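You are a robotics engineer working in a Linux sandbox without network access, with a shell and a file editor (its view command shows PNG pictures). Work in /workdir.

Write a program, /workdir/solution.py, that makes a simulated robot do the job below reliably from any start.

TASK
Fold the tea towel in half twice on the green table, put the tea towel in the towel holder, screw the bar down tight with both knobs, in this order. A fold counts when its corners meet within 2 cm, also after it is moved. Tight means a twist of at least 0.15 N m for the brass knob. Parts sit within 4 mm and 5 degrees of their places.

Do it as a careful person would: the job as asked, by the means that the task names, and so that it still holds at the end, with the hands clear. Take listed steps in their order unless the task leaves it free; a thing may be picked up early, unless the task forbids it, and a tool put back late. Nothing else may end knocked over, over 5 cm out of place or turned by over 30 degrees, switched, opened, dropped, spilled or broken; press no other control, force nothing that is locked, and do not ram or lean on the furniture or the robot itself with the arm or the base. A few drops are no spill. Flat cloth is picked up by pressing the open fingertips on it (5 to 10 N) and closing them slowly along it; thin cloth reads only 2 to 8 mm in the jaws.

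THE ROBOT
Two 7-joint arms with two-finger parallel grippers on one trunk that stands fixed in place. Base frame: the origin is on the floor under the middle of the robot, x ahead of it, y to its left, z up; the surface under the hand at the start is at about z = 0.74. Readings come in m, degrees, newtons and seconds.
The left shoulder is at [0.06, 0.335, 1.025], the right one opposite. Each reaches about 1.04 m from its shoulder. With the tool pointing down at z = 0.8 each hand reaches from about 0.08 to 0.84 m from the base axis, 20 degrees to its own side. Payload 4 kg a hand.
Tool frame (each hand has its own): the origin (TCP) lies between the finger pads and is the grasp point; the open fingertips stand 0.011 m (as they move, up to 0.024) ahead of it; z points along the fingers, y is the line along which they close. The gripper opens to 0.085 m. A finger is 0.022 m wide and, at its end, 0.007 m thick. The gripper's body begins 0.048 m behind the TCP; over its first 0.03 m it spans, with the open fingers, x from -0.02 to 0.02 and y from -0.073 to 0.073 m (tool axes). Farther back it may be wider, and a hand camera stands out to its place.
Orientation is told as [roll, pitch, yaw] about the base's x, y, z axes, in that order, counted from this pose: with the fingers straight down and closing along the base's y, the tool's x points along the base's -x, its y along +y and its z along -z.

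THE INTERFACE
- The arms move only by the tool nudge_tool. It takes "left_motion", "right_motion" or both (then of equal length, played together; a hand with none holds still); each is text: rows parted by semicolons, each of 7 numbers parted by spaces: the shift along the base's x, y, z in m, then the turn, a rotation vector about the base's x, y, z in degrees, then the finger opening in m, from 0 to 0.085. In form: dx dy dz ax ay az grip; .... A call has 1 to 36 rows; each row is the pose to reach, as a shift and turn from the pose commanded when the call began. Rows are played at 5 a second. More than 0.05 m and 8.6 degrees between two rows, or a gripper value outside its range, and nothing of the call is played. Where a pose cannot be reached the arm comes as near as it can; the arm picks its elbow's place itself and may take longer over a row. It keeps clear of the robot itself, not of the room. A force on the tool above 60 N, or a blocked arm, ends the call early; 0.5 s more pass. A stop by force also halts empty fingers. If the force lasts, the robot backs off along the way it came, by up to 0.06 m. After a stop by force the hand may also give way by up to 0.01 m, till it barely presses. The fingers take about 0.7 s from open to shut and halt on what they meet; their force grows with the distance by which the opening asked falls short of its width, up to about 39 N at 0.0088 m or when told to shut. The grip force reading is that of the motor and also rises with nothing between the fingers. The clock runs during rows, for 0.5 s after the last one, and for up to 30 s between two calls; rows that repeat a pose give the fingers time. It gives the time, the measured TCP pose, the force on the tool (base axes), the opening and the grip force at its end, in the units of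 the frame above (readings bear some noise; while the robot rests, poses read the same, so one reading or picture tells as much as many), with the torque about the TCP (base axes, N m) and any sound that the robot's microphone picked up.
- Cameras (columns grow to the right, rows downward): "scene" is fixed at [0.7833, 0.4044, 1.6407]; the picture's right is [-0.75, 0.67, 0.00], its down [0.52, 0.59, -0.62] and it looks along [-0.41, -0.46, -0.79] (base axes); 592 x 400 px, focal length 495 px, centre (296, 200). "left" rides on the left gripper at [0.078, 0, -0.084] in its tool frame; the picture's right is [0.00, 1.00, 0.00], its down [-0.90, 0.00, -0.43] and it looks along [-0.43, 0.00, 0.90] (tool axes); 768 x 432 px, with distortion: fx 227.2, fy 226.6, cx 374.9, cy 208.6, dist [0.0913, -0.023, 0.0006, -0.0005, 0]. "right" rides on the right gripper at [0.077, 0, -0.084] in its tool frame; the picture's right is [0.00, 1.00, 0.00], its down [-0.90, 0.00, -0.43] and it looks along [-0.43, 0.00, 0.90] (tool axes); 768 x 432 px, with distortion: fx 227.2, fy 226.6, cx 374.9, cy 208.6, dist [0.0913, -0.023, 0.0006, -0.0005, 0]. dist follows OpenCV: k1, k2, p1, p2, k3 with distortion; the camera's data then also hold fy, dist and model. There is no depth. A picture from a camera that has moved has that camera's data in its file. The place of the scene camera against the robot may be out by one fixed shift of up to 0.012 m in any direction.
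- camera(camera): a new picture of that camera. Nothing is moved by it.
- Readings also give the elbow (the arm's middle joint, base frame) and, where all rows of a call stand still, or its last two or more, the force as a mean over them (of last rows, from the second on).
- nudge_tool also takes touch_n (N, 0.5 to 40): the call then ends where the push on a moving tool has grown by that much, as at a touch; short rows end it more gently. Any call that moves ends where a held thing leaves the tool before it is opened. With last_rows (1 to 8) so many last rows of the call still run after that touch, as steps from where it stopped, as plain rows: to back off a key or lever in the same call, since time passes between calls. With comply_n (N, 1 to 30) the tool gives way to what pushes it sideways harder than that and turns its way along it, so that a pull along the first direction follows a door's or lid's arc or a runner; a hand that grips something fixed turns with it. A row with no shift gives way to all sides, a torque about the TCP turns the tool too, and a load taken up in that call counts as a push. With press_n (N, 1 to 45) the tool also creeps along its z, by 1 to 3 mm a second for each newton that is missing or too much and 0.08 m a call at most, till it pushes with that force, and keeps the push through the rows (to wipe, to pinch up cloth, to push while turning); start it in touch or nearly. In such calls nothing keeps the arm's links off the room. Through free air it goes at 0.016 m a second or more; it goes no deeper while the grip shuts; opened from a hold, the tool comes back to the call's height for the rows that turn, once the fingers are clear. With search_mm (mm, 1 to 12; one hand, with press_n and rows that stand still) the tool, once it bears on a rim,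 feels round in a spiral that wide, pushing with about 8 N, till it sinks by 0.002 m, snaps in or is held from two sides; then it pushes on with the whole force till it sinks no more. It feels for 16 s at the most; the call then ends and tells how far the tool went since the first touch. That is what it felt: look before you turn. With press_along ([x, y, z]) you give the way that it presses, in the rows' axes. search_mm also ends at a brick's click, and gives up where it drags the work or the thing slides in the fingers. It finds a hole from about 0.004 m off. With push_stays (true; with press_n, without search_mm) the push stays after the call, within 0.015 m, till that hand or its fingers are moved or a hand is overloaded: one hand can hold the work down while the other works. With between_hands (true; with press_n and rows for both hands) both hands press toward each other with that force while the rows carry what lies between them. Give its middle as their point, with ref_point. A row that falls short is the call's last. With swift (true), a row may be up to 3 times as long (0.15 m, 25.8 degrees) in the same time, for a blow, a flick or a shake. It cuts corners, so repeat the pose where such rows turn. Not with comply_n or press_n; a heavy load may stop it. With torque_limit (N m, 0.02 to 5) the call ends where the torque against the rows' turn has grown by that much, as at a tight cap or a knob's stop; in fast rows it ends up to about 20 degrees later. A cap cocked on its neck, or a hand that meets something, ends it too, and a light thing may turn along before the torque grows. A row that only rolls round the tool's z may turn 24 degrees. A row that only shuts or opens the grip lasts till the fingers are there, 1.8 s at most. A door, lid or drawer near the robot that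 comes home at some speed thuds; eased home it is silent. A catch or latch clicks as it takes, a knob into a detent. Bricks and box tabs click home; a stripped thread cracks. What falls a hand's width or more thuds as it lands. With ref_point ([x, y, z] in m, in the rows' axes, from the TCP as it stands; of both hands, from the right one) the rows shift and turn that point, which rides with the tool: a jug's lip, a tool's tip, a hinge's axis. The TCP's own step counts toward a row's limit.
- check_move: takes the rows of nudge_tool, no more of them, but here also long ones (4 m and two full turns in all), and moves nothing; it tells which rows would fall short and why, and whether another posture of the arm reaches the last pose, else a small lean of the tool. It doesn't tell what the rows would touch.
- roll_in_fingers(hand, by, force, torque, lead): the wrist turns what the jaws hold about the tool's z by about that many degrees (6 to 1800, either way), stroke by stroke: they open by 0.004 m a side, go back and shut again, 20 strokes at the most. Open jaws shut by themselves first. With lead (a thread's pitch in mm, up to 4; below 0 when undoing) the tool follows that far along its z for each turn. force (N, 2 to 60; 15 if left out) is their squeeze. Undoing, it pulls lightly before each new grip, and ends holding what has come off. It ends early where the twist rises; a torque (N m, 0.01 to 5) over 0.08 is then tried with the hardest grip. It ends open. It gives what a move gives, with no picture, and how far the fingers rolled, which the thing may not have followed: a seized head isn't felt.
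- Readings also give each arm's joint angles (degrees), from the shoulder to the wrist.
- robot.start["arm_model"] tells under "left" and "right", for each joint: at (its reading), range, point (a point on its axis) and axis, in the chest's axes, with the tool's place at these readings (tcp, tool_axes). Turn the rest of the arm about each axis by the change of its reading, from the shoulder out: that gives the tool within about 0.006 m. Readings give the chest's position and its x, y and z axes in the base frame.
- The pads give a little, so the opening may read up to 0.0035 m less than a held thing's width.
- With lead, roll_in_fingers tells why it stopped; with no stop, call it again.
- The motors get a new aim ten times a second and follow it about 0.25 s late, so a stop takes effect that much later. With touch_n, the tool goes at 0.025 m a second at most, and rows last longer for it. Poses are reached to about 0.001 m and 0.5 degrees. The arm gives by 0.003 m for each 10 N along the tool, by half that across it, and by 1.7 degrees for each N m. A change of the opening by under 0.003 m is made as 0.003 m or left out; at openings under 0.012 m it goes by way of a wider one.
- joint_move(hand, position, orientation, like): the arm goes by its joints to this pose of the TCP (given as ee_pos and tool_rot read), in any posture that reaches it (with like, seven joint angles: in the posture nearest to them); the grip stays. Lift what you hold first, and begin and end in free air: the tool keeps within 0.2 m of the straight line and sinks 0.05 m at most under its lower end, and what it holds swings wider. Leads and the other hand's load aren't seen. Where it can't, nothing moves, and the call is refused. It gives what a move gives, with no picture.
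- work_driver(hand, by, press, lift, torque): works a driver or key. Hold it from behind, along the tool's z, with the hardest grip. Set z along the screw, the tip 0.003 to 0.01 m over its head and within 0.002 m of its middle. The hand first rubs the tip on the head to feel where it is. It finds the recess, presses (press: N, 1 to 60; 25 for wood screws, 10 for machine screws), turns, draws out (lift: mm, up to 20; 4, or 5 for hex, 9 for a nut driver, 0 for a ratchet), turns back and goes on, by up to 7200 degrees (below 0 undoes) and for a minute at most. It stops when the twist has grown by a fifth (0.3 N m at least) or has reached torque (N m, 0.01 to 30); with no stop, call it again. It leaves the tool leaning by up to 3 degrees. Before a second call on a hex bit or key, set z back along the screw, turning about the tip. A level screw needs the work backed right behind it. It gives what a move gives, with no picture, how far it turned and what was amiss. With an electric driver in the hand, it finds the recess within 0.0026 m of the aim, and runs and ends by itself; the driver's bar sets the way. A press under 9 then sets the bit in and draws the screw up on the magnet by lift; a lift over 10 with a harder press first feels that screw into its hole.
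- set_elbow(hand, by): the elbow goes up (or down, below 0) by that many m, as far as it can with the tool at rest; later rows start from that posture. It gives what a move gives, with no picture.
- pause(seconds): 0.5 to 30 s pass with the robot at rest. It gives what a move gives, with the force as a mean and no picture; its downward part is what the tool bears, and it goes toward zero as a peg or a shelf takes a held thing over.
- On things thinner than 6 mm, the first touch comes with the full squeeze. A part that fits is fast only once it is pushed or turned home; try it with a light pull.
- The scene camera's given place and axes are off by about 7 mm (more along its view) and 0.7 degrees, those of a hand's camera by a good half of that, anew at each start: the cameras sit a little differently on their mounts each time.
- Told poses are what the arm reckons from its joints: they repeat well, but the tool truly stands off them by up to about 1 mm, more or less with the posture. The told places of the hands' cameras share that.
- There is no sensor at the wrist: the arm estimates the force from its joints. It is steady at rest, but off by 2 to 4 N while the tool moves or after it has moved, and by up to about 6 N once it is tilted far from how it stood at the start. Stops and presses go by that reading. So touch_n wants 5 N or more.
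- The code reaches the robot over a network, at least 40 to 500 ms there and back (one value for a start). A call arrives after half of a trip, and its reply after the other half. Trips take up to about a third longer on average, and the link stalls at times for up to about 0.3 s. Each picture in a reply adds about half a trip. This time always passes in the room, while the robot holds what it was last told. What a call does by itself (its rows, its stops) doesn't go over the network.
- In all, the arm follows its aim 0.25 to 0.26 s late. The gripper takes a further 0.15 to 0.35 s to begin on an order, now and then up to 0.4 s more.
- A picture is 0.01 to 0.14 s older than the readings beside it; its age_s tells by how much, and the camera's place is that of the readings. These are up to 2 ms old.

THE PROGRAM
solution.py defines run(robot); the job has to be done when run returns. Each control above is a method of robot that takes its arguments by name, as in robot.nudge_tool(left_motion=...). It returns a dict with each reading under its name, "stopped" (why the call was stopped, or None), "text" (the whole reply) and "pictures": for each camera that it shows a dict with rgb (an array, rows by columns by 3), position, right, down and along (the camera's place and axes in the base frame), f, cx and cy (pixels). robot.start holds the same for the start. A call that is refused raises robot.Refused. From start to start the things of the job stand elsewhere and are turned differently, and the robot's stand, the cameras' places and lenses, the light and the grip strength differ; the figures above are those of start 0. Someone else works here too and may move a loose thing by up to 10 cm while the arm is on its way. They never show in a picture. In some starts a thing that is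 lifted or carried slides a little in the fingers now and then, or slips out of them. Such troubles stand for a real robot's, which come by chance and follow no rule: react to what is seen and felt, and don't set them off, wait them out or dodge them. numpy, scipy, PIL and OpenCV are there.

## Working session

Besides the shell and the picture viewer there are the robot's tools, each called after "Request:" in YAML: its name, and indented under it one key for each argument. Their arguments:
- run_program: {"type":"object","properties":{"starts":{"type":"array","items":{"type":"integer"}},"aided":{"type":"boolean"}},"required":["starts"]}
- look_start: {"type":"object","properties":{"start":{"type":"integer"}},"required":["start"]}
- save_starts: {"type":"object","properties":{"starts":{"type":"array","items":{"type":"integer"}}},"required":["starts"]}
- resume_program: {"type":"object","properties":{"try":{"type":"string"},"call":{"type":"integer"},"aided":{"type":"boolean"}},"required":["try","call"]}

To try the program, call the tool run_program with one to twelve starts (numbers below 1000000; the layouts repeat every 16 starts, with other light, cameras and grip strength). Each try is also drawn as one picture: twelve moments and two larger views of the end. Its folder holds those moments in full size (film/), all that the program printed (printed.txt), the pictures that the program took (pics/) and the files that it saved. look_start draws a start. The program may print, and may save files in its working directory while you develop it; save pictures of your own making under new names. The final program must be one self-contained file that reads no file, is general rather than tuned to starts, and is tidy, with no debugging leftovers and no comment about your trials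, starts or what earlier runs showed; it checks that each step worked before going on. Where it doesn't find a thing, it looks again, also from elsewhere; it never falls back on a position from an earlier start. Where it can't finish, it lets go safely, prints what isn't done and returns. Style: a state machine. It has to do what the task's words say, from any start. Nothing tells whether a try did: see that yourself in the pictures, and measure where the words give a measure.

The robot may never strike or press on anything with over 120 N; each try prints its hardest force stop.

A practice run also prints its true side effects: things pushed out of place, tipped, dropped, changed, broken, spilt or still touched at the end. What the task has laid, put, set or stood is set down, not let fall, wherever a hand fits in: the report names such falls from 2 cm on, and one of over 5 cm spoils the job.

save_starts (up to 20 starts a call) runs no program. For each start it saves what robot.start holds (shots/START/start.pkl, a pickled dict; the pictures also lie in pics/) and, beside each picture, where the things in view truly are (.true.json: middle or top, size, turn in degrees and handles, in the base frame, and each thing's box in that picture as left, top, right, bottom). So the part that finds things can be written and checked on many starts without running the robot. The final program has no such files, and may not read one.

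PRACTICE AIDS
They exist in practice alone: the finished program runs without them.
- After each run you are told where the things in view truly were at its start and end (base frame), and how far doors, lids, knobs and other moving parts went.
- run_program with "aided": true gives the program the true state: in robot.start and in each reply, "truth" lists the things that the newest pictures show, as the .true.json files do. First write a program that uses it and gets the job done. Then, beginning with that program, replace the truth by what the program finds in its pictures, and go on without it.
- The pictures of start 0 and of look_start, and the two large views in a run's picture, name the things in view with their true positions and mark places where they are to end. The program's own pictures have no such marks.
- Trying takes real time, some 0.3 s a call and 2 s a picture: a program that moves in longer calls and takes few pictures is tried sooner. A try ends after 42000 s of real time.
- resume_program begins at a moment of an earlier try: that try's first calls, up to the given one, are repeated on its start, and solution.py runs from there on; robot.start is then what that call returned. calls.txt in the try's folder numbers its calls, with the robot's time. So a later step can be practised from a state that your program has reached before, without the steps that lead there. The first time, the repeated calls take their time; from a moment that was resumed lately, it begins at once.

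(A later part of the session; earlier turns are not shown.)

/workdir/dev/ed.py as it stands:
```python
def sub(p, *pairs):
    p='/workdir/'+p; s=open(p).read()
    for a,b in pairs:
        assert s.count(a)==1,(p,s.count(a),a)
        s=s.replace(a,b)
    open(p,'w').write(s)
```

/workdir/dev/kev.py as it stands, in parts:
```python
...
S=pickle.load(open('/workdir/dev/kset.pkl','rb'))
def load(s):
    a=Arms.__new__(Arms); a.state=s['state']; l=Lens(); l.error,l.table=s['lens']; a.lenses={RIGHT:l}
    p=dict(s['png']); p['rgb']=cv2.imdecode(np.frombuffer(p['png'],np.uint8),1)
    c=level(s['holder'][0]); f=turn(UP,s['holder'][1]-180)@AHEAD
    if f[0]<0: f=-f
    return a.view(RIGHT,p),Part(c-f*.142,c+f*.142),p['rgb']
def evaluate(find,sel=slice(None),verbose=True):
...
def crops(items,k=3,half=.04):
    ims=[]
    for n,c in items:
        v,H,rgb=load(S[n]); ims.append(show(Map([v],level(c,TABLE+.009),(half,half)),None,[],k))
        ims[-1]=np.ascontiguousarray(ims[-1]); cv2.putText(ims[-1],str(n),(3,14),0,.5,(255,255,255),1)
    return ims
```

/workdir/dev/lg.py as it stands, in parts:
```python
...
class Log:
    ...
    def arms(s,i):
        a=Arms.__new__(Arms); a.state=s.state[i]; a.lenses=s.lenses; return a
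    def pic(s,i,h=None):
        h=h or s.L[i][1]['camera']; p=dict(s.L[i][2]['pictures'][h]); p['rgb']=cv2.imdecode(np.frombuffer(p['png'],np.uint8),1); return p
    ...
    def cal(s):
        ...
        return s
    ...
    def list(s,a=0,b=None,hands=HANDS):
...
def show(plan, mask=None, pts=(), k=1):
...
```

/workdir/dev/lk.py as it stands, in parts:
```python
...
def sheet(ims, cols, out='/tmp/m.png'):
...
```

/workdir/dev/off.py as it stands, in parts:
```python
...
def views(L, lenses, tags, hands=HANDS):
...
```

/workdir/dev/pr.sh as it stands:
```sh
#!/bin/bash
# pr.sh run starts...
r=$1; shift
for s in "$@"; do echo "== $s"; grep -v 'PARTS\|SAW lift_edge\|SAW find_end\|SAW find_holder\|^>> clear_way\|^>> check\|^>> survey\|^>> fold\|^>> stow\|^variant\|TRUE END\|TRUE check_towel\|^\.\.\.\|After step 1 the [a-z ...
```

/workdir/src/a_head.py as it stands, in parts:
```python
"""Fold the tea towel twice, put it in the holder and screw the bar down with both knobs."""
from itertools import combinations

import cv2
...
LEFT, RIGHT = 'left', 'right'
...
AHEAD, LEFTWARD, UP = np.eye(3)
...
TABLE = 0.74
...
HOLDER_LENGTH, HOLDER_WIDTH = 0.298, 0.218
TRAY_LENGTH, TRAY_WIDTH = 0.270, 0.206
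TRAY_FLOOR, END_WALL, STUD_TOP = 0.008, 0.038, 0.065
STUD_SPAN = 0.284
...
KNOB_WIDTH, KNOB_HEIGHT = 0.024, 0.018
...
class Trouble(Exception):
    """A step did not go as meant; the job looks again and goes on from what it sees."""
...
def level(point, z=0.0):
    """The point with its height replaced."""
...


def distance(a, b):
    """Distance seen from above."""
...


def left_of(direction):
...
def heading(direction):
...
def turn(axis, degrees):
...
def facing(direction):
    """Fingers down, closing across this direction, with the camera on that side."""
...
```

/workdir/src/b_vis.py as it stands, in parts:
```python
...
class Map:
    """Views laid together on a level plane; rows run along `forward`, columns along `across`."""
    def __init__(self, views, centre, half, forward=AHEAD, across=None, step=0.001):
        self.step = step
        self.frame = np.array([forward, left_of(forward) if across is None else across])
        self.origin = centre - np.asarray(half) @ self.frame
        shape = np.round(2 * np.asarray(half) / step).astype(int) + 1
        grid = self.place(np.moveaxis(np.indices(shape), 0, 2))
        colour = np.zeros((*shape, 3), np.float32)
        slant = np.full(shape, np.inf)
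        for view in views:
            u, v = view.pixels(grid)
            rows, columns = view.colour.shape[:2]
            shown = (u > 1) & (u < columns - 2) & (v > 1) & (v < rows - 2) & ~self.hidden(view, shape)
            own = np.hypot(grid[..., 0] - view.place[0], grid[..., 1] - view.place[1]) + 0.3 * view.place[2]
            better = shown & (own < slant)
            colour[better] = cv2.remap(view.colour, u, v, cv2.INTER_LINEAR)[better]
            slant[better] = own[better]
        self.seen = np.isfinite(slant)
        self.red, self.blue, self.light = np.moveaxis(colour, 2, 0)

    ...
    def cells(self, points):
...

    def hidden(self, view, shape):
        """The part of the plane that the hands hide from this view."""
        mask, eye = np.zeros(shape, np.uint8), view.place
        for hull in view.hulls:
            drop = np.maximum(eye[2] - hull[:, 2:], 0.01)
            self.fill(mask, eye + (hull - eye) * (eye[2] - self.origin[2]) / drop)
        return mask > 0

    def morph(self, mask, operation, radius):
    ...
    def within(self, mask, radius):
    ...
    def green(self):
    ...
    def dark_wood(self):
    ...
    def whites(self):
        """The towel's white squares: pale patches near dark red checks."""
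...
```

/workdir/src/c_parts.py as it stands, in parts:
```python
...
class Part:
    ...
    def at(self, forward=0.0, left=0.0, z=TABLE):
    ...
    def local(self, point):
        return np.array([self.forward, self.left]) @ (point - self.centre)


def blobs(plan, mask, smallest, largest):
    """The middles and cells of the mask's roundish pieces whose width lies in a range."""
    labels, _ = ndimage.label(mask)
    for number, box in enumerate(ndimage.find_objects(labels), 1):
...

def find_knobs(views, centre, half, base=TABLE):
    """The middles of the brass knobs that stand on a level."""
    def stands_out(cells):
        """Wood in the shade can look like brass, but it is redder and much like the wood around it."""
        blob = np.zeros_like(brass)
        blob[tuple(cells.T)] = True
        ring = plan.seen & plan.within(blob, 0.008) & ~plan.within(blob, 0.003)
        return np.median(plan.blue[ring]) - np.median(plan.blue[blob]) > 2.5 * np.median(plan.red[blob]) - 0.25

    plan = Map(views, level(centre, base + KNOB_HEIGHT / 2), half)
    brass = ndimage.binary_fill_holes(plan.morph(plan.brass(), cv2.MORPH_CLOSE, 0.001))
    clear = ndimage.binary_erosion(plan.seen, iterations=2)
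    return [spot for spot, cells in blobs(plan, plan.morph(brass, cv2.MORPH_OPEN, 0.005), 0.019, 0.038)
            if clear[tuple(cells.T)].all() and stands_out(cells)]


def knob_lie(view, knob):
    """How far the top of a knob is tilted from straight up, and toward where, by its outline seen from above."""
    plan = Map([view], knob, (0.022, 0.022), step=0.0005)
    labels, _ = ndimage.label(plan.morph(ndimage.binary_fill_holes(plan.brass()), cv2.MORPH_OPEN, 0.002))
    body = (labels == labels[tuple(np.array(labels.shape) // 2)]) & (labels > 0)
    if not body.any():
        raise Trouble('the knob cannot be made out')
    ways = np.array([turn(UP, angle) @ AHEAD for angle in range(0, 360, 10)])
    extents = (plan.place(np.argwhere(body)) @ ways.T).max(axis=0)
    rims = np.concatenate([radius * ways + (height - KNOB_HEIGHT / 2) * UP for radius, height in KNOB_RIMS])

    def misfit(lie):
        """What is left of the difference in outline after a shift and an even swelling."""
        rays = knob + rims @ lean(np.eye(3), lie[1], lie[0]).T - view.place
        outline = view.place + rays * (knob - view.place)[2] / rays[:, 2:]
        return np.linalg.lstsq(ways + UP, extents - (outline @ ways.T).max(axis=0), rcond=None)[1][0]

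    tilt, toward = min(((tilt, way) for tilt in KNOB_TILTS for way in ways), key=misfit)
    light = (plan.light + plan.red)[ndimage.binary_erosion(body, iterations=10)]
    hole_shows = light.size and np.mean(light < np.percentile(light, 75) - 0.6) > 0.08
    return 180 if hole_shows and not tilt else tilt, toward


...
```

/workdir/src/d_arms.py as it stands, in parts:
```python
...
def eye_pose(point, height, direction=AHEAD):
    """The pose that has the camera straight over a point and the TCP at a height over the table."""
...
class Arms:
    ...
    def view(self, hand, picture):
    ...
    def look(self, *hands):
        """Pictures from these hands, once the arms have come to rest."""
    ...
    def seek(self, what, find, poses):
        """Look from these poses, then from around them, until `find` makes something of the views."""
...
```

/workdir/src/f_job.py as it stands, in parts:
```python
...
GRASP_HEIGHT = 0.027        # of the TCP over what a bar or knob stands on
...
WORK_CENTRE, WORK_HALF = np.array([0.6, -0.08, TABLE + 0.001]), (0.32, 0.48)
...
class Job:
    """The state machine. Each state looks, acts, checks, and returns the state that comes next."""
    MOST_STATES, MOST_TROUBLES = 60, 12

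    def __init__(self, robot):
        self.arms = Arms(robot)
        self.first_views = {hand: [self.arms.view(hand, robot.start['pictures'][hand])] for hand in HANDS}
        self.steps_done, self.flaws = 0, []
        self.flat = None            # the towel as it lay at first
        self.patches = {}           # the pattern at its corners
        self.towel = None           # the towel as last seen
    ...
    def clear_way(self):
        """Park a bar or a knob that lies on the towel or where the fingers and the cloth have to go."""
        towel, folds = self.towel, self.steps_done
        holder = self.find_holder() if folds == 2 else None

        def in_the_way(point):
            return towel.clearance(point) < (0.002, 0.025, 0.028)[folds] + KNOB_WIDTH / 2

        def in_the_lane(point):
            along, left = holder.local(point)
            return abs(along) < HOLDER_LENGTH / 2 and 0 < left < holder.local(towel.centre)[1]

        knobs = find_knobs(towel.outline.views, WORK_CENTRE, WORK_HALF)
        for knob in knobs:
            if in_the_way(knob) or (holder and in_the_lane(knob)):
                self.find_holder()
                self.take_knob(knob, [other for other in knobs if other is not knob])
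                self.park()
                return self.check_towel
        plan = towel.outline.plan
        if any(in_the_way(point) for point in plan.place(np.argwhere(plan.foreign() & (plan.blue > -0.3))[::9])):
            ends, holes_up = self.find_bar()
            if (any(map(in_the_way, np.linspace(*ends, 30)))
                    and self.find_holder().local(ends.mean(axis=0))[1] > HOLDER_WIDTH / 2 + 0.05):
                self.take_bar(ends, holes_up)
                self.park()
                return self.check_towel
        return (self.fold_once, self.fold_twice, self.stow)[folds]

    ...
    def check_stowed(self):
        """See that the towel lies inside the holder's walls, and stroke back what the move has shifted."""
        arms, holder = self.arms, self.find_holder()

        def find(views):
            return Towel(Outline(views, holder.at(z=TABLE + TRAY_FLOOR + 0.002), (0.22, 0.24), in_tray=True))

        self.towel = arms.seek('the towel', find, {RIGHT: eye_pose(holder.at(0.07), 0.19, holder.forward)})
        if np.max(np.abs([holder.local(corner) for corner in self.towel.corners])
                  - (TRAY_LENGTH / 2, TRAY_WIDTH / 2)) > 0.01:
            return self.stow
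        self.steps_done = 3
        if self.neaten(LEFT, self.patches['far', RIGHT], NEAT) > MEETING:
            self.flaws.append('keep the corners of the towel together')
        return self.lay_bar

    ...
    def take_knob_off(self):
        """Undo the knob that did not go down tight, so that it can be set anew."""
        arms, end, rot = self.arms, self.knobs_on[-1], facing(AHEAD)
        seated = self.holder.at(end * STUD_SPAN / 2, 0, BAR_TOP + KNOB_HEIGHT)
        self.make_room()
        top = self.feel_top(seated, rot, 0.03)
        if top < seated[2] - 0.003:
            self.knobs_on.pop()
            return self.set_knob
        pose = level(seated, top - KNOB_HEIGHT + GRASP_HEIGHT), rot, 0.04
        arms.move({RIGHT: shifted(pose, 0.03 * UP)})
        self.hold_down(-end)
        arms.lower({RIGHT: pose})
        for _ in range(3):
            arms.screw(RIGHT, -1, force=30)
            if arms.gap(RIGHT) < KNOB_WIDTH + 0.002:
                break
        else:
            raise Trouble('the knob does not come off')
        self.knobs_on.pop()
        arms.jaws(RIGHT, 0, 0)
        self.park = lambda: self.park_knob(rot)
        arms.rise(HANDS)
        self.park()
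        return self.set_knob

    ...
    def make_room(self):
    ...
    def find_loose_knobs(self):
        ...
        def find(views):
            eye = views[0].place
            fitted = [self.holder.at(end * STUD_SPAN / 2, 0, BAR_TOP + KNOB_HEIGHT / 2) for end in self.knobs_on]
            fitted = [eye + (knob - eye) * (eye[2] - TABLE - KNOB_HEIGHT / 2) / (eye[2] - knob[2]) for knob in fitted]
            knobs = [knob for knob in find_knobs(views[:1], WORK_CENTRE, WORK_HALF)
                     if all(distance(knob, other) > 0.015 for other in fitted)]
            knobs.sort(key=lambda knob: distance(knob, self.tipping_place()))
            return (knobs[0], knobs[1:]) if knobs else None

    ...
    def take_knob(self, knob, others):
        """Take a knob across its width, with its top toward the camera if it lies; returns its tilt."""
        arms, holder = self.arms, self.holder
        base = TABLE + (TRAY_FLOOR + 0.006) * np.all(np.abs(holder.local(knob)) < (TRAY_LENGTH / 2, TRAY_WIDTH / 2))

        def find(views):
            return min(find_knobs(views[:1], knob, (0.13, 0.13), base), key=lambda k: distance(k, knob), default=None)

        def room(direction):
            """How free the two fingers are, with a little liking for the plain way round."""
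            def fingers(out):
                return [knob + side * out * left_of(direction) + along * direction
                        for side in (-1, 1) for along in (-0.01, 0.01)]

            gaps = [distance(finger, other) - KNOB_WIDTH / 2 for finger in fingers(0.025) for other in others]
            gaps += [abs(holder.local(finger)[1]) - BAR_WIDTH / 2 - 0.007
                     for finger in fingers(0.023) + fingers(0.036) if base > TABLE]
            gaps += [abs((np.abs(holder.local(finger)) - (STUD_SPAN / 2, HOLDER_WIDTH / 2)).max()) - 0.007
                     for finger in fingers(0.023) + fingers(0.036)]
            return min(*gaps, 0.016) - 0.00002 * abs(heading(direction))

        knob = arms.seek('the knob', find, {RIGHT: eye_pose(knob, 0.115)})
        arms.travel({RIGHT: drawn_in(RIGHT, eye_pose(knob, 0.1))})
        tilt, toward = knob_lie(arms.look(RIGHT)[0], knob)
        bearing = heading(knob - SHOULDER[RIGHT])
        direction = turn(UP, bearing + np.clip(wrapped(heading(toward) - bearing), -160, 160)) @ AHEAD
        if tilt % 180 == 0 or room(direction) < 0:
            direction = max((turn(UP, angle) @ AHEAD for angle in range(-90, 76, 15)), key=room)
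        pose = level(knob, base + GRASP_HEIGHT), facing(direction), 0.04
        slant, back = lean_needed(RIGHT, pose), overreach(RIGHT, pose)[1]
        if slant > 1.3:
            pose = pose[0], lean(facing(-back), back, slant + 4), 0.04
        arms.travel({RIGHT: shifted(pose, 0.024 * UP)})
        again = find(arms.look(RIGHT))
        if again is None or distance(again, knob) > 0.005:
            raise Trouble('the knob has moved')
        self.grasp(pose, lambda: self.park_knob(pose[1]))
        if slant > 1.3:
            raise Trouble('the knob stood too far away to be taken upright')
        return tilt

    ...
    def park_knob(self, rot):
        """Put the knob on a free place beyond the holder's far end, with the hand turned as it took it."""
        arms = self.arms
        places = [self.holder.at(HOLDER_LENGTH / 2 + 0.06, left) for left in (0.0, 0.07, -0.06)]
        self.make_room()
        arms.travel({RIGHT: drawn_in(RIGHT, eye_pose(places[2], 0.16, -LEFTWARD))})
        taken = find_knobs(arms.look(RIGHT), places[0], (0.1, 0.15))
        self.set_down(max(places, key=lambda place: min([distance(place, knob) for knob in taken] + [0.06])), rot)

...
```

View /tmp/m.png

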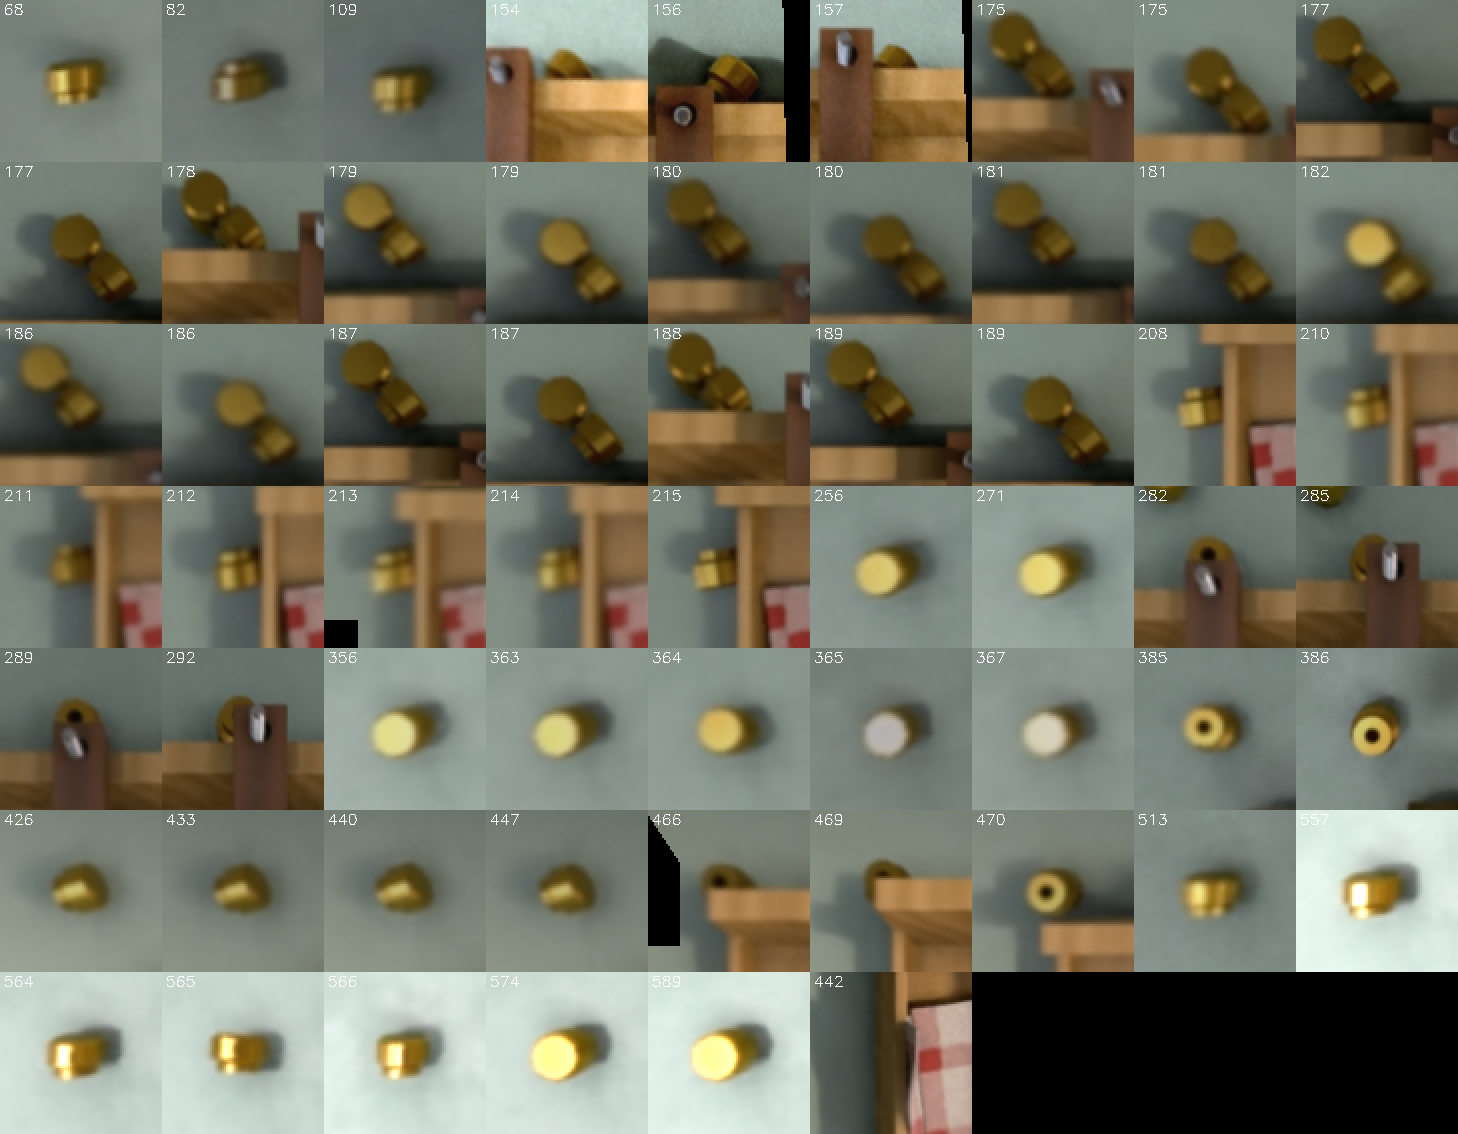

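```bash
cd /workdir; cat > /tmp/e.py <<'E'
exec(open('/workdir/dev/ed.py').read())
sub('src/b_vis.py',("""& (v < rows - 2) & ~self.hidden(view, shape)""","""& (v < rows - 2) & ~self.behind(view, view.hulls)"""),
("""        shape = np.round(2 * np.asarray(half) / step).astype(int) + 1
""","""        self.views = views
        self.shape = shape = np.round(2 * np.asarray(half) / step).astype(int) + 1
"""),
("""    def hidden(self, view, shape):
        \"\"\"The part of the plane that the hands hide from this view.\"\"\"
        mask, eye = np.zeros(shape, np.uint8), view.place
        for hull in view.hulls:
""","""    def behind(self, view, hulls):
        \"\"\"The part of the plane that these convex bodies hide from a view.\"\"\"
        mask, eye = np.zeros(self.shape, np.uint8), view.place
        for hull in hulls:
"""))
s=open('/workdir/src/c_parts.py').read()
a=s.index('def find_knobs'); b=s.index("    if not body.any():")
s=s[:a]+'''def knob_mask(plan, holder):
    """Where knobs show, each cut apart from the other and from the holder's outline."""
    brass = plan.brass()
    if holder:
        # Off the holder there is no light wood, so there the pale glare on a knob can be told as well.
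        box = np.array([holder.at(x * HOLDER_LENGTH / 2, y * HOLDER_WIDTH / 2, TABLE + z * END_WALL)
                        for x in (-1, 1) for y in (-1, 1) for z in (0, 1)])
        inside = np.any([plan.behind(view, [box]) for view in plan.views], axis=0)
        outside = ~plan.within(inside, 0.002)
        glare = ((plan.red - plan.blue > 0.45) | (plan.red > 0.1) & (plan.light > 0.1)) & ~plan.dark_wood()
        glare &= outside & plan.within(brass & outside, 0.02) & ~plan.within(plan.whites(), 0.026)
        brass = brass & (inside | outside) | glare
    body = plan.morph(ndimage.binary_fill_holes(plan.morph(brass, cv2.MORPH_CLOSE, 0.0004)), cv2.MORPH_OPEN, 0.003)
    cores, _ = ndimage.label(~plan.within(~body, 0.007))
    owner = cores[tuple(ndimage.distance_transform_edt(cores == 0, return_distances=False, return_indices=True))]
    return body & plan.within(cores > 0, 0.012) & (ndimage.maximum_filter(owner, 2) == owner)


def find_knobs(views, centre, half, base=TABLE, holder=None):
    """The middles of the brass knobs that stand on a level."""
    def stands_out(cells):
        """Wood in the shade can look like brass, but it is redder and much like the wood around it."""
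        blob = np.zeros_like(clear)
        blob[tuple(cells.T)] = True
        ring = plan.seen & plan.within(blob, 0.008) & ~plan.within(blob, 0.003)
        return (plan.green()[ring].mean() > 0.4
                or np.median(plan.blue[ring]) - np.median(plan.blue[blob]) > 2.5 * np.median(plan.red[blob]) - 0.25)

    plan = Map(views, level(centre, base + KNOB_HEIGHT / 2), half)
    clear = ndimage.binary_erosion(plan.seen, iterations=2)
    return [spot for spot, cells in blobs(plan, knob_mask(plan, holder), 0.019, 0.038)
            if clear[tuple(cells.T)].all() and stands_out(cells)]


def knob_lie(view, knob, holder):
    """How far the top of a knob is tilted from straight up, and toward where, by its outline seen from above."""
    plan = Map([view], knob, (0.035, 0.035), step=0.0005)
    labels, _ = ndimage.label(knob_mask(plan, holder))
    body = (labels == labels[tuple(np.array(labels.shape) // 2)]) & (labels > 0)
'''+s[b:]
open('/workdir/src/c_parts.py','w').write(s)
E
python3 /tmp/e.py; cat > /tmp/a.py <<'E'
exec(open('/workdir/dev/kev.py').read())
miss,false,e=evaluate(lambda v,H: find_knobs([v],WORK_CENTRE,WORK_HALF,TABLE,H))
sheet(crops(miss+false,2)[:72],9)
E
time python3 /tmp/a.py | cut -c1-1500
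```

```text
hit 682 miss 44 false 4 err all [0.0014 0.0029 0.0069] near [0.0012 0.0018 0.0025]
miss [(154, 'start12', [0.677, -0.289, 0.751]), (157, 'start12', [0.677, -0.289, 0.751]), (175, 'start13', [0.688, -0.224, 0.751]), (175, 'start13', [0.706, -0.207, 0.749]), (177, 'start13', [0.688, -0.224, 0.751]), (177, 'start13', [0.706, -0.207, 0.749]), (178, 'start13', [0.688, -0.224, 0.751]), (179, 'start13', [0.688, -0.224, 0.751]), (179, 'start13', [0.706, -0.207, 0.749]), (180, 'start13', [0.688, -0.224, 0.751]), (180, 'start13', [0.706, -0.207, 0.749]), (181, 'start13', [0.688, -0.224, 0.751]), (181, 'start13', [0.706, -0.207, 0.749]), (182, 'start13', [0.688, -0.224, 0.751]), (182, 'start13', [0.706, -0.207, 0.749]), (183, 'start13', [0.688, -0.224, 0.751]), (183, 'start13', [0.706, -0.207, 0.749]), (184, 'start13', [0.688, -0.224, 0.751]), (184, 'start13', [0.706, -0.207, 0.749]), (186, 'start13', [0.688, -0.224, 0.751]), (186, 'start13', [0.706, -0.207, 0.749]), (187, 'start13', [0.688, -0.224, 0.751]), (187, 'start13', [0.706, -0.207, 0.749]), (188, 'start13', [0.688, -0.224, 0.751]), (189, 'start13', [0.688, -0.224, 0.751]), (189, 'start13', [0.706, -0.207, 0.749]), (190, 'start13', [0.688, -0.224, 0.751]), (190, 'start13', [0.706, -0.207, 0.749]), (191, 'start13', [0.688, -0.224, 0.751]), (191, 'start13', [0.706, -0.207, 0.749]), (206, 'start13', [0.62, -0.143, 0.751]), (208, 'start13', [0.62, -0.143, 0.751]), (209, 'start13', [0.62, -0.143, 0.751]), (210, 'start13', [0.62, -0.143, 0.751]), (211, 'start13', [0.62, -0.143, 0.751]), (213, 'start13', [0.62, -0.14
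false [(515, 'start37', [0.652, -0.163]), (516, 'start37', [0.653, -0.162]), (523, 'start37', [0.653, -0.163]), (537, 'start37', [0.653, -0.163])]
real	3m15.647s
user	3m7.167s
sys	0m12.947s
```

```bash
cd /workdir; sed -i 's/maximum_filter(owner, 2)/maximum_filter(owner, 3)/' src/c_parts.py; cat > /tmp/a.py <<'E'
exec(open('/workdir/dev/kev.py').read())
ims=[]
for n in (154,156,175,177,178,179,182,183,186,188,190,206,208,209,210,211,213,282,356,365,367,385,426,470,515,516,557,574,82,442):
    v,H,rgb=load(S[n]); ks=[np.array(k[0]) for k in S[n]['knobs'] if k[0][2]<.775]
    c={515:(.652,-.163),516:(.652,-.163),442:(.587,-.161)}.get(n)
    if c is None: c=min(ks,key=lambda k:distance(k,(.64,-.14)))
    pl=Map([v],level(c,TABLE+.009),(.04,.04)); m=knob_mask(pl,H)
    im=np.ascontiguousarray(show(pl,m,find_knobs([v],level(c),(.06,.06),TABLE,H),3)); cv2.putText(im,str(n),(3,14),0,.5,(255,255,255),1); ims.append(im)
sheet(ims,6)
E
time python3 /tmp/a.py | cut -c1-1500
```

```text
real	0m3.396s
user	0m2.735s
sys	0m0.698s
```

View /tmp/m.png

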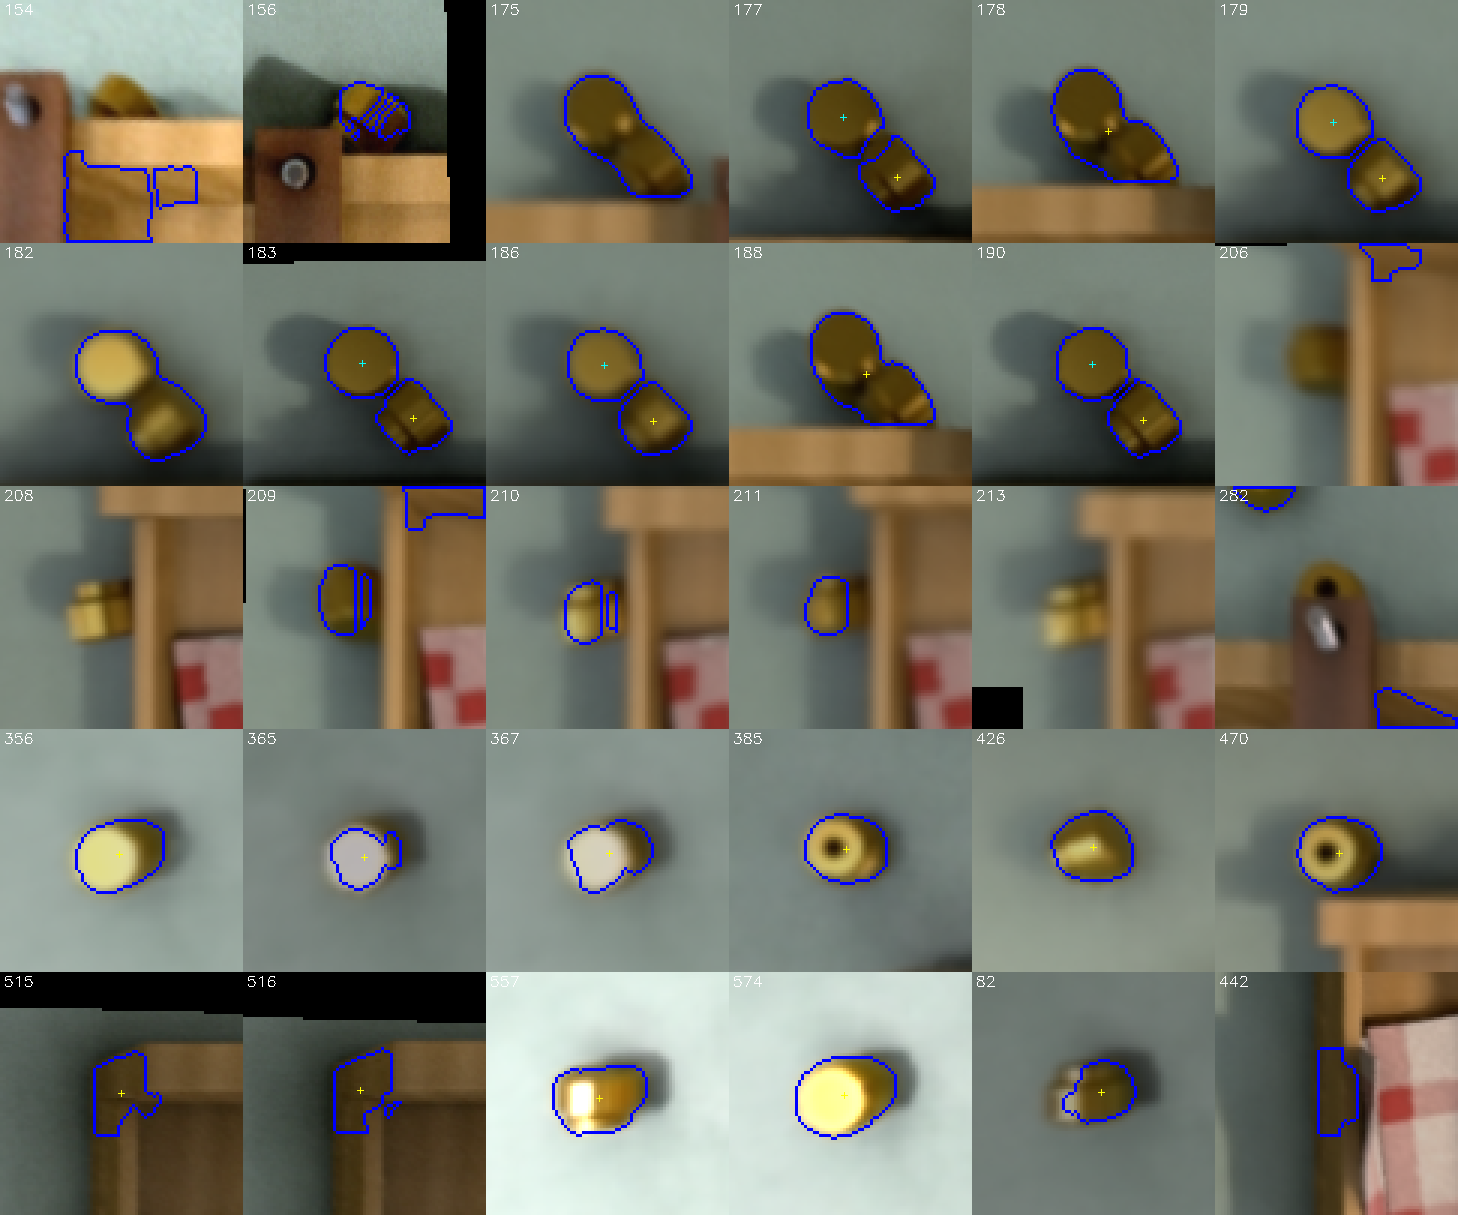

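```bash
cd /workdir; cat > /tmp/e.py <<'E'
exec(open('/workdir/dev/ed.py').read())
sub('src/c_parts.py',("""        return (plan.green()[ring].mean() > 0.4
                or np.median(plan.blue[ring]) - np.median(plan.blue[blob]) > 2.5 * np.median(plan.red[blob]) - 0.25)
""","""        return np.median(plan.blue[ring]) - np.median(plan.blue[blob]) > 2.5 * np.median(plan.red[blob]) - 0.25
"""),
("""            if clear[tuple(cells.T)].all() and stands_out(cells)]""",
"""            if clear[tuple(cells.T)].all() and (holder and holder.outside(spot) > 0.008 or stands_out(cells))]"""),
("""    cores, _ = ndimage.label(~plan.within(~body, 0.007))
""","""    cores, _ = ndimage.label(plan.within(~plan.within(~body, 0.007), 0.0025))
"""),
("plan.within(cores > 0, 0.012)","plan.within(cores > 0, 0.01)"),
("""        return np.array([self.forward, self.left]) @ (point - self.centre)
""","""        return np.array([self.forward, self.left]) @ (point - self.centre)

    def outside(self, point, length=HOLDER_LENGTH, width=HOLDER_WIDTH):
        \"\"\"How far a point lies outside an oblong about the middle.\"\"\"
        return (np.abs(self.local(point)) - (length / 2, width / 2)).max()
"""))
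sub('src/f_job.py',
("knobs = find_knobs(towel.outline.views, WORK_CENTRE, WORK_HALF)","knobs = find_knobs(towel.outline.views, WORK_CENTRE, WORK_HALF, holder=holder)"),
("""        if np.max(np.abs([holder.local(corner) for corner in self.towel.corners])
                  - (TRAY_LENGTH / 2, TRAY_WIDTH / 2)) > 0.01:
""","""        if max(holder.outside(corner, TRAY_LENGTH, TRAY_WIDTH) for corner in self.towel.corners) > 0.01:
"""),
("""            knobs = [knob for knob in find_knobs(views[:1], WORK_CENTRE, WORK_HALF)
""","""            knobs = [knob for knob in find_knobs(views[:1], WORK_CENTRE, WORK_HALF, holder=self.holder)
"""),
("""        self.make_room()
        return self.arms.seek('a knob', find, {RIGHT: eye_pose(np.array([0.69, -0.28, 0]), 0.22, -LEFTWARD)})
""","""        self.make_room()
        # The later places look down the outside of each wall, which may hide a knob that has rolled there.
        for ahead, left in (0.18, -0.01), (0.08, 0.15), (-0.12, 0.14), (0.0, -0.14):
            with suppress(Trouble):
                return self.arms.seek('a knob', find, {RIGHT: eye_pose(self.holder.at(ahead, left), 0.22, -LEFTWARD)})
        raise Trouble('no loose knob can be found')
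"""),
("""        base = TABLE + (TRAY_FLOOR + 0.006) * np.all(np.abs(holder.local(knob)) < (TRAY_LENGTH / 2, TRAY_WIDTH / 2))
""","""        base = TABLE + (TRAY_FLOOR + 0.006) * (holder.outside(knob, TRAY_LENGTH, TRAY_WIDTH) < 0)
"""),
("""            return min(find_knobs(views[:1], knob, (0.13, 0.13), base), key=lambda k: distance(k, knob), default=None)

        def room(direction):
            \"\"\"How free the two fingers are, with a little liking for the plain way round.\"\"\"
            def fingers(out):
                return [knob + side * out * left_of(direction) + along * direction
""","""            found = find_knobs(views[:1], knob, (0.13, 0.13), base, holder)
            return min(found, key=lambda other: distance(other, knob), default=None)

        def room(direction, off_centre=0.0):
            \"\"\"How free the two fingers are, with a liking for a centred grip and the plain way round.\"\"\"
            def fingers(out):
                return [knob + side * out * left_of(direction) + (along + off_centre) * direction
"""),
("""            gaps += [abs((np.abs(holder.local(finger)) - (STUD_SPAN / 2, HOLDER_WIDTH / 2)).max()) - 0.007
                     for finger in fingers(0.023) + fingers(0.036)]
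            return min(*gaps, 0.016) - 0.00002 * abs(heading(direction))
""","""            gaps += [abs(holder.outside(finger, STUD_SPAN)) - 0.007 for finger in fingers(0.023) + fingers(0.036)]
            return min(*gaps, 0.0 if off_centre else 0.016) - 0.00002 * abs(heading(direction))
"""),
("knob_lie(arms.look(RIGHT)[0], knob)","knob_lie(arms.look(RIGHT)[0], knob, holder)"),
("""        if tilt % 180 == 0 or room(direction) < 0:
            direction = max((turn(UP, angle) @ AHEAD for angle in range(-90, 76, 15)), key=room)
        pose = level(knob, base + GRASP_HEIGHT), facing(direction), 0.04
""","""        off_centre, cramped = 0.0, tilt % 180 and room(direction) < 0
        if tilt % 180 == 0 or cramped:
            grips = [(turn(UP, angle) @ AHEAD, off) for angle in range(-90, 76, 15) for off in (0.0, -0.005, 0.005)]
            direction, off_centre = max(grips, key=lambda grip: room(*grip))
        pose = level(knob + off_centre * direction, base + GRASP_HEIGHT), facing(direction), 0.04
"""),
("""        if slant > 1.3:
            raise Trouble('the knob stood too far away to be taken upright')
""","""        if slant > 1.3 or off_centre or cramped:
            raise Trouble('the knob could not be taken squarely where it was')
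"""),
("taken = find_knobs(arms.look(RIGHT), places[0], (0.1, 0.15))","taken = find_knobs(arms.look(RIGHT), places[0], (0.1, 0.15), holder=self.holder)"),
("MOST_STATES, MOST_TROUBLES = 60, 12","MOST_STATES, MOST_TROUBLES = 80, 20"))
sub('src/a_head.py',("from itertools import combinations\n","from contextlib import suppress\nfrom itertools import combinations\n"))
E
python3 /tmp/e.py; cat > /tmp/a.py <<'E'
exec(open('/workdir/dev/kev.py').read())
import sys
miss,false,e=evaluate(lambda v,H: find_knobs([v],WORK_CENTRE,WORK_HALF,TABLE,H),slice(int(sys.argv[1]),None,2))
# lie
bad=[];cnt=0
for n,s in list(enumerate(S))[int(sys.argv[1])::2]:
    if abs(s['state']['right_ee_pos'][2]-.84)>.004: continue
    v,H,rgb=load(s)
    for c,tilt,yaw in s['knobs']:
        if c[2]<.775 and distance(c,v.place)<.02:
            k=min(find_knobs([v],level(c),(.1,.1),TABLE,H),key=lambda k:distance(k,c),default=None)
            if k is None: bad.append((n,'none')); continue
            t,w=knob_lie(v,k,H); cnt+=1
            if abs(t-tilt)>15: bad.append((n,t,tilt))
print('lie',cnt,bad)
E
(python3 /tmp/a.py 0 > /tmp/o0 & python3 /tmp/a.py 1 > /tmp/o1; wait); cut -c1-1300 /tmp/o0 /tmp/o1
```

```text
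hit 346 miss 14 false 1 err all [0.0014 0.0029 0.0062] near [0.0012 0.0018 0.0025]
miss [(154, 'start12', [0.677, -0.289, 0.751]), (178, 'start13', [0.688, -0.224, 0.751]), (180, 'start13', [0.688, -0.224, 0.751]), (180, 'start13', [0.706, -0.207, 0.749]), (182, 'start13', [0.688, -0.224, 0.751]), (182, 'start13', [0.706, -0.207, 0.749]), (188, 'start13', [0.688, -0.224, 0.751]), (206, 'start13', [0.62, -0.143, 0.751]), (208, 'start13', [0.62, -0.143, 0.751]), (210, 'start13', [0.62, -0.143, 0.751]), (216, 'start13', [0.62, -0.143, 0.751]), (282, 'start15', [0.691, -0.258, 0.749]), (292, 'start15', [0.691, -0.258, 0.749]), (466, 'start36', [0.678, -0.15, 0.749])]
false [(344, 'start33', [0.666, -0.403])]
lie 40 []
hit 352 miss 14 false 0 err all [0.0014 0.003  0.0069] near [0.0011 0.0018 0.0023]
miss [(157, 'start12', [0.677, -0.289, 0.751]), (175, 'start13', [0.688, -0.224, 0.751]), (175, 'start13', [0.706, -0.207, 0.749]), (177, 'start13', [0.688, -0.224, 0.751]), (177, 'start13', [0.706, -0.207, 0.749]), (187, 'start13', [0.688, -0.224, 0.751]), (187, 'start13', [0.706, -0.207, 0.749]), (209, 'start13', [0.62, -0.143, 0.751]), (211, 'start13', [0.62, -0.143, 0.751]), (213, 'start13', [0.62, -0.143, 0.751]), (215, 'start13', [0.62, -0.143, 0.751]), (285, 'start15', [0.691, -0.258, 0.749]), (289, 'start15', [0.691, -0.258, 0.749]), (469, 'start36', [0.678, -0.15, 0.749])]
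false []
lie 38 []
```

```bash
cd /workdir; cat > /tmp/e.py <<'E'
exec(open('/workdir/dev/ed.py').read())
s=open('/workdir/src/c_parts.py').read()
a=s.index("    body = plan.morph(ndimage.binary_fill_holes(plan.morph(brass"); b=s.index("def find_knobs")
s=s[:a]+'''    body = plan.morph(ndimage.binary_fill_holes(brass), cv2.MORPH_OPEN, 0.004)
    depth = ndimage.distance_transform_edt(body) * plan.step
    peaks = (depth > 0.007) & (depth == ndimage.maximum_filter(depth, int(0.015 / plan.step)))
    cores, _ = ndimage.label(plan.within(peaks, 0.006))
    owner = cores[tuple(ndimage.distance_transform_edt(cores == 0, return_distances=False, return_indices=True))]
    return body & (ndimage.maximum_filter(owner, 3) == owner)


'''+s[b:]
open('/workdir/src/c_parts.py','w').write(s)
E
python3 /tmp/e.py; (python3 /tmp/a.py 0 > /tmp/o0 & python3 /tmp/a.py 1 > /tmp/o1; wait); cut -c1-1300 /tmp/o0 /tmp/o1
```

```text
hit 354 miss 8 false 82 err all [0.0014 0.0029 0.0063] near [0.0012 0.0018 0.0025]
miss [(154, 'start12', [0.677, -0.289, 0.751]), (206, 'start13', [0.62, -0.143, 0.751]), (208, 'start13', [0.62, -0.143, 0.751]), (210, 'start13', [0.62, -0.143, 0.751]), (216, 'start13', [0.62, -0.143, 0.751]), (282, 'start15', [0.691, -0.258, 0.749]), (292, 'start15', [0.691, -0.258, 0.749]), (466, 'start36', [0.678, -0.15, 0.749])]
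false [(18, 'start1', [0.357, -0.296]), (54, 'start3', [0.673, -0.401]), (62, 'start3', [0.667, -0.404]), (82, 'start4', [0.66, 0.301]), (82, 'start4', [0.679, 0.288]), (82, 'start4', [0.703, 0.274]), (84, 'start4', [0.659, -0.406]), (84, 'start4', [0.702, -0.405]), (84, 'start4', [0.742, -0.406]), (92, 'start5', [0.695, -0.407]), (92, 'start5', [0.71, -0.411]), (100, 'start5', [0.346, -0.295]), (100, 'start5', [0.351, -0.233]), (100, 'start5', [0.352, -0.214]), (100, 'start5', [0.352, -0.194]), (100, 'start5', [0.349, -0.167]), (102, 'start5', [0.664, -0.406]), (102, 'start5', [0.655, -0.167]), (102, 'start5', [0.694, -0.405]), (102, 'start5', [0.727, -0.405]), (110, 'start5', [0.654, -0.168]), (110, 'start5', [0.666, -0.404]), (116, 'start6', [0.357, -0.298]), (116, 'start6', [0.358, -0.172]), (130, 'start7', [0.356, -0.17]), (158, 'start12', [0.358, -0.299]), (160, 'start12', [0.751, -0.405]), (160, 'start12', [0.774, -0.406]), (166, 'start13', [0.657, -0.17]), (182, 'start13', [0.358, -0.169]), (196, 'start13', [0.358, -0.165]), (198, 'start13', [0.669, -0.405]), (198, 'start13', [0.692, -0.404]), (210, 'start13', [0.357, -0.165]), (236, 'start14', [0.661, -0.405]), (236, 'start14', [0.692, -0.404]), (266, 'start14', [0.673, -0.401]), (288, 'start15', [0.719, -0.405]), (330, 
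lie 40 []
hit 360 miss 8 false 70 err all [0.0014 0.003  0.0099] near [0.0011 0.0018 0.0024]
miss [(157, 'start12', [0.677, -0.289, 0.751]), (209, 'start13', [0.62, -0.143, 0.751]), (211, 'start13', [0.62, -0.143, 0.751]), (213, 'start13', [0.62, -0.143, 0.751]), (215, 'start13', [0.62, -0.143, 0.751]), (285, 'start15', [0.691, -0.258, 0.749]), (289, 'start15', [0.691, -0.258, 0.749]), (469, 'start36', [0.678, -0.15, 0.749])]
false [(13, 'start1', [0.67, -0.4]), (33, 'start10', [0.67, -0.405]), (33, 'start10', [0.699, -0.405]), (33, 'start10', [0.72, -0.406]), (63, 'start3', [0.67, -0.397]), (69, 'start3', [0.672, -0.392]), (75, 'start4', [0.665, 0.296]), (75, 'start4', [0.7, 0.278]), (83, 'start4', [0.66, -0.406]), (83, 'start4', [0.758, -0.407]), (91, 'start5', [0.348, -0.295]), (91, 'start5', [0.352, -0.235]), (91, 'start5', [0.352, -0.215]), (91, 'start5', [0.353, -0.196]), (91, 'start5', [0.35, -0.17]), (93, 'start5', [0.666, -0.407]), (93, 'start5', [0.694, -0.407]), (101, 'start5', [0.721, -0.406]), (101, 'start5', [0.745, -0.406]), (109, 'start5', [0.351, -0.234]), (109, 'start5', [0.352, -0.202]), (109, 'start5', [0.349, -0.166]), (111, 'start5', [0.653, -0.168]), (123, 'start6', [0.358, -0.298]), (123, 'start6', [0.358, -0.172]), (139, 'start8', [0.668, -0.401]), (151, 'start12', [0.358, -0.299]), (153, 'start12', [0.673, -0.402]), (167, 'start13', [0.656, -0.168]), (167, 'start13', [0.674, -0.393]), (183, 'start13', [0.668, -0.406]), (183, 'start13', [0.695, -0.405]), (237, 'start14', [0.663, -0.405]), (237, 'start14', [0.693, -0.403]), (265, 'start14', [0.669, -0.402]), (287, 'start15', [0.7, -0.399]), (295, 'start15', [0.671, -0.405]), (329, 'start15', [0.724, -0.408]), (343, 'start33', [
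lie 38 [(351, 60, 90)]
```

```bash
cd /workdir; cat > /tmp/e.py <<'E'
exec(open('/workdir/dev/ed.py').read())
s=open('/workdir/src/c_parts.py').read()
a=s.index("def knob_mask"); b=s.index("def knob_lie")
s=s[:a]+'''def knob_mask(plan, holder):
    """Where knobs show. Off the holder there is no light wood, so there the pale glare on a knob counts too."""
    brass, outside = plan.brass(), np.zeros(plan.shape, bool)
    if holder:
        box = np.array([holder.at(x * HOLDER_LENGTH / 2, y * HOLDER_WIDTH / 2, TABLE + z * END_WALL)
                        for x in (-1, 1) for y in (-1, 1) for z in (0, 1)])
        inside = np.any([plan.behind(view, [box]) for view in plan.views], axis=0)
        outside = ~plan.within(inside, 0.002)
        glare = ((plan.red - plan.blue > 0.45) | (plan.red > 0.1) & (plan.light > 0.1)) & ~plan.dark_wood()
        glare &= outside & plan.within(brass & outside, 0.02) & ~plan.within(plan.whites(), 0.026)
        brass = brass & (inside | outside) | glare
    body = plan.morph(ndimage.binary_fill_holes(brass), cv2.MORPH_OPEN, 0.005)

    # Two knobs that touch are cut apart midway between their thickest places.
    labels, _ = ndimage.label(body)
    pair = outside & body & (np.bincount(labels.ravel())[labels] * plan.step ** 2 < 0.0015)
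    depth = ndimage.distance_transform_edt(pair) * plan.step
    peaks = (depth > 0.007) & (depth == ndimage.maximum_filter(depth, int(0.015 / plan.step)))
    cores, _ = ndimage.label(plan.within(peaks, 0.006))
    owner = cores[tuple(ndimage.distance_transform_edt(cores == 0, return_distances=False, return_indices=True))]
    return body & ~(pair & (ndimage.maximum_filter(owner, 3) > owner))


def find_knobs(views, centre, half, base=TABLE, holder=None):
    """The middles of the brass knobs that stand on a level."""
    def stands_out(spot, cells):
        """Wood in the shade can look like brass, but it is redder and much like the wood around it."""
        blob = np.zeros(plan.shape, bool)
        blob[tuple(cells.T)] = True
        ring = plan.seen & plan.within(blob, 0.008) & ~plan.within(blob, 0.003)
        if holder and holder.outside(spot) > 0.008 and plan.green()[ring].mean() > 0.5:
            return True
        return np.median(plan.blue[ring]) - np.median(plan.blue[blob]) > 2.5 * np.median(plan.red[blob]) - 0.25

    plan = Map(views, level(centre, base + KNOB_HEIGHT / 2), half)
    clear = ndimage.binary_erosion(plan.seen, iterations=2)
    return [spot for spot, cells in blobs(plan, knob_mask(plan, holder), 0.019, 0.038)
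            if clear[tuple(cells.T)].all() and stands_out(spot, cells)]


'''+s[b:]
open('/workdir/src/c_parts.py','w').write(s)
E
python3 /tmp/e.py; (python3 /tmp/a.py 0 > /tmp/o0 & python3 /tmp/a.py 1 > /tmp/o1; wait); cut -c1-1000 /tmp/o0 /tmp/o1
```

```text
hit 352 miss 9 false 0 err all [0.0014 0.0029 0.0063] near [0.0012 0.0018 0.0025]
miss [(154, 'start12', [0.677, -0.289, 0.751]), (206, 'start13', [0.62, -0.143, 0.751]), (208, 'start13', [0.62, -0.143, 0.751]), (210, 'start13', [0.62, -0.143, 0.751]), (214, 'start13', [0.62, -0.143, 0.751]), (216, 'start13', [0.62, -0.143, 0.751]), (282, 'start15', [0.691, -0.258, 0.749]), (292, 'start15', [0.691, -0.258, 0.749]), (466, 'start36', [0.678, -0.15, 0.749])]
false []
lie 40 [(198, 60, 90)]
hit 359 miss 8 false 2 err all [0.0015 0.003  0.0099] near [0.0011 0.0019 0.0024]
miss [(157, 'start12', [0.677, -0.289, 0.751]), (209, 'start13', [0.62, -0.143, 0.751]), (211, 'start13', [0.62, -0.143, 0.751]), (213, 'start13', [0.62, -0.143, 0.751]), (215, 'start13', [0.62, -0.143, 0.751]), (285, 'start15', [0.691, -0.258, 0.749]), (289, 'start15', [0.691, -0.258, 0.749]), (469, 'start36', [0.678, -0.15, 0.749])]
false [(457, 'start36', [0.587, -0.161]), (601, 'start39', [0.707, -0.093])]
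lie 38 [(351, 60, 90)]
```

```bash
cd /workdir; dev/pr.sh 024 32 | head -12; cat > /tmp/a.py <<'E'
exec(open('/workdir/dev/lg.py').read())
g=Log('024_start32').cal()
print([(i,g.L[i][3],g.L[i][1]['camera']) for i in g.cams[:16]])
c=[i for i in g.cams if g.L[i][1]['camera']=='right']
sheet([g.pic(i)['rgb'] for i in c[:4]],2)
print(g.lenses[RIGHT].table, g.lenses[LEFT].table)
E
python3 /tmp/a.py
```

```text
== 32
   TRUE fold_once c1 [0.804,0.237,0.741] rel [[-438,1,0],[-437,-314,1],[-2,-311,0]] max 538 top 0.753
fold_once: the towel has moved
   SAW find_bar (array([[ 0.3584,-0.1002, 0.756 ],
       [ 0.642 ,-0.0953, 0.756 ]]),True)
   TRUE fold_once c1 [0.804,0.237,0.741] rel [[-438,1,0],[-437,-314,1],[-2,-311,0]] max 538 top 0.753
fold_once: the towel has moved
   SAW find_bar (array([[ 0.3588,-0.1003, 0.756 ],
       [ 0.6415,-0.0958, 0.756 ]]),True)
   TRUE fold_once c1 [0.804,0.237,0.741] rel [[-438,1,0],[-437,-314,1],[-2,-311,0]] max 538 top 0.753
fold_once: the towel has moved
   TRUE fold_once c1 [0.804,0.237,0.741] rel [[-438,1,0],[-437,-314,1],[-2,-311,0]] max 538 top 0.753
[(5, 'survey', 'left'), (7, 'survey', 'right'), (12, 'survey', 'left'), (13, 'survey', 'right'), (16, 'survey', 'left'), (18, 'survey', 'right'), (21, 'fold_once', 'left'), (23, 'fold_once', 'right'), (29, 'check_towel', 'left'), (30, 'check_towel', 'right'), (35, 'clear_way', 'right'), (38, 'clear_way', 'right'), (42, 'fold_once', 'left'), (44, 'fold_once', 'right'), (50, 'check_towel', 'left'), (51, 'check_towel', 'right')]
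[-0.1236 -0.0914  5.5163] [-0.1446 -0.0881  5.2662]
```

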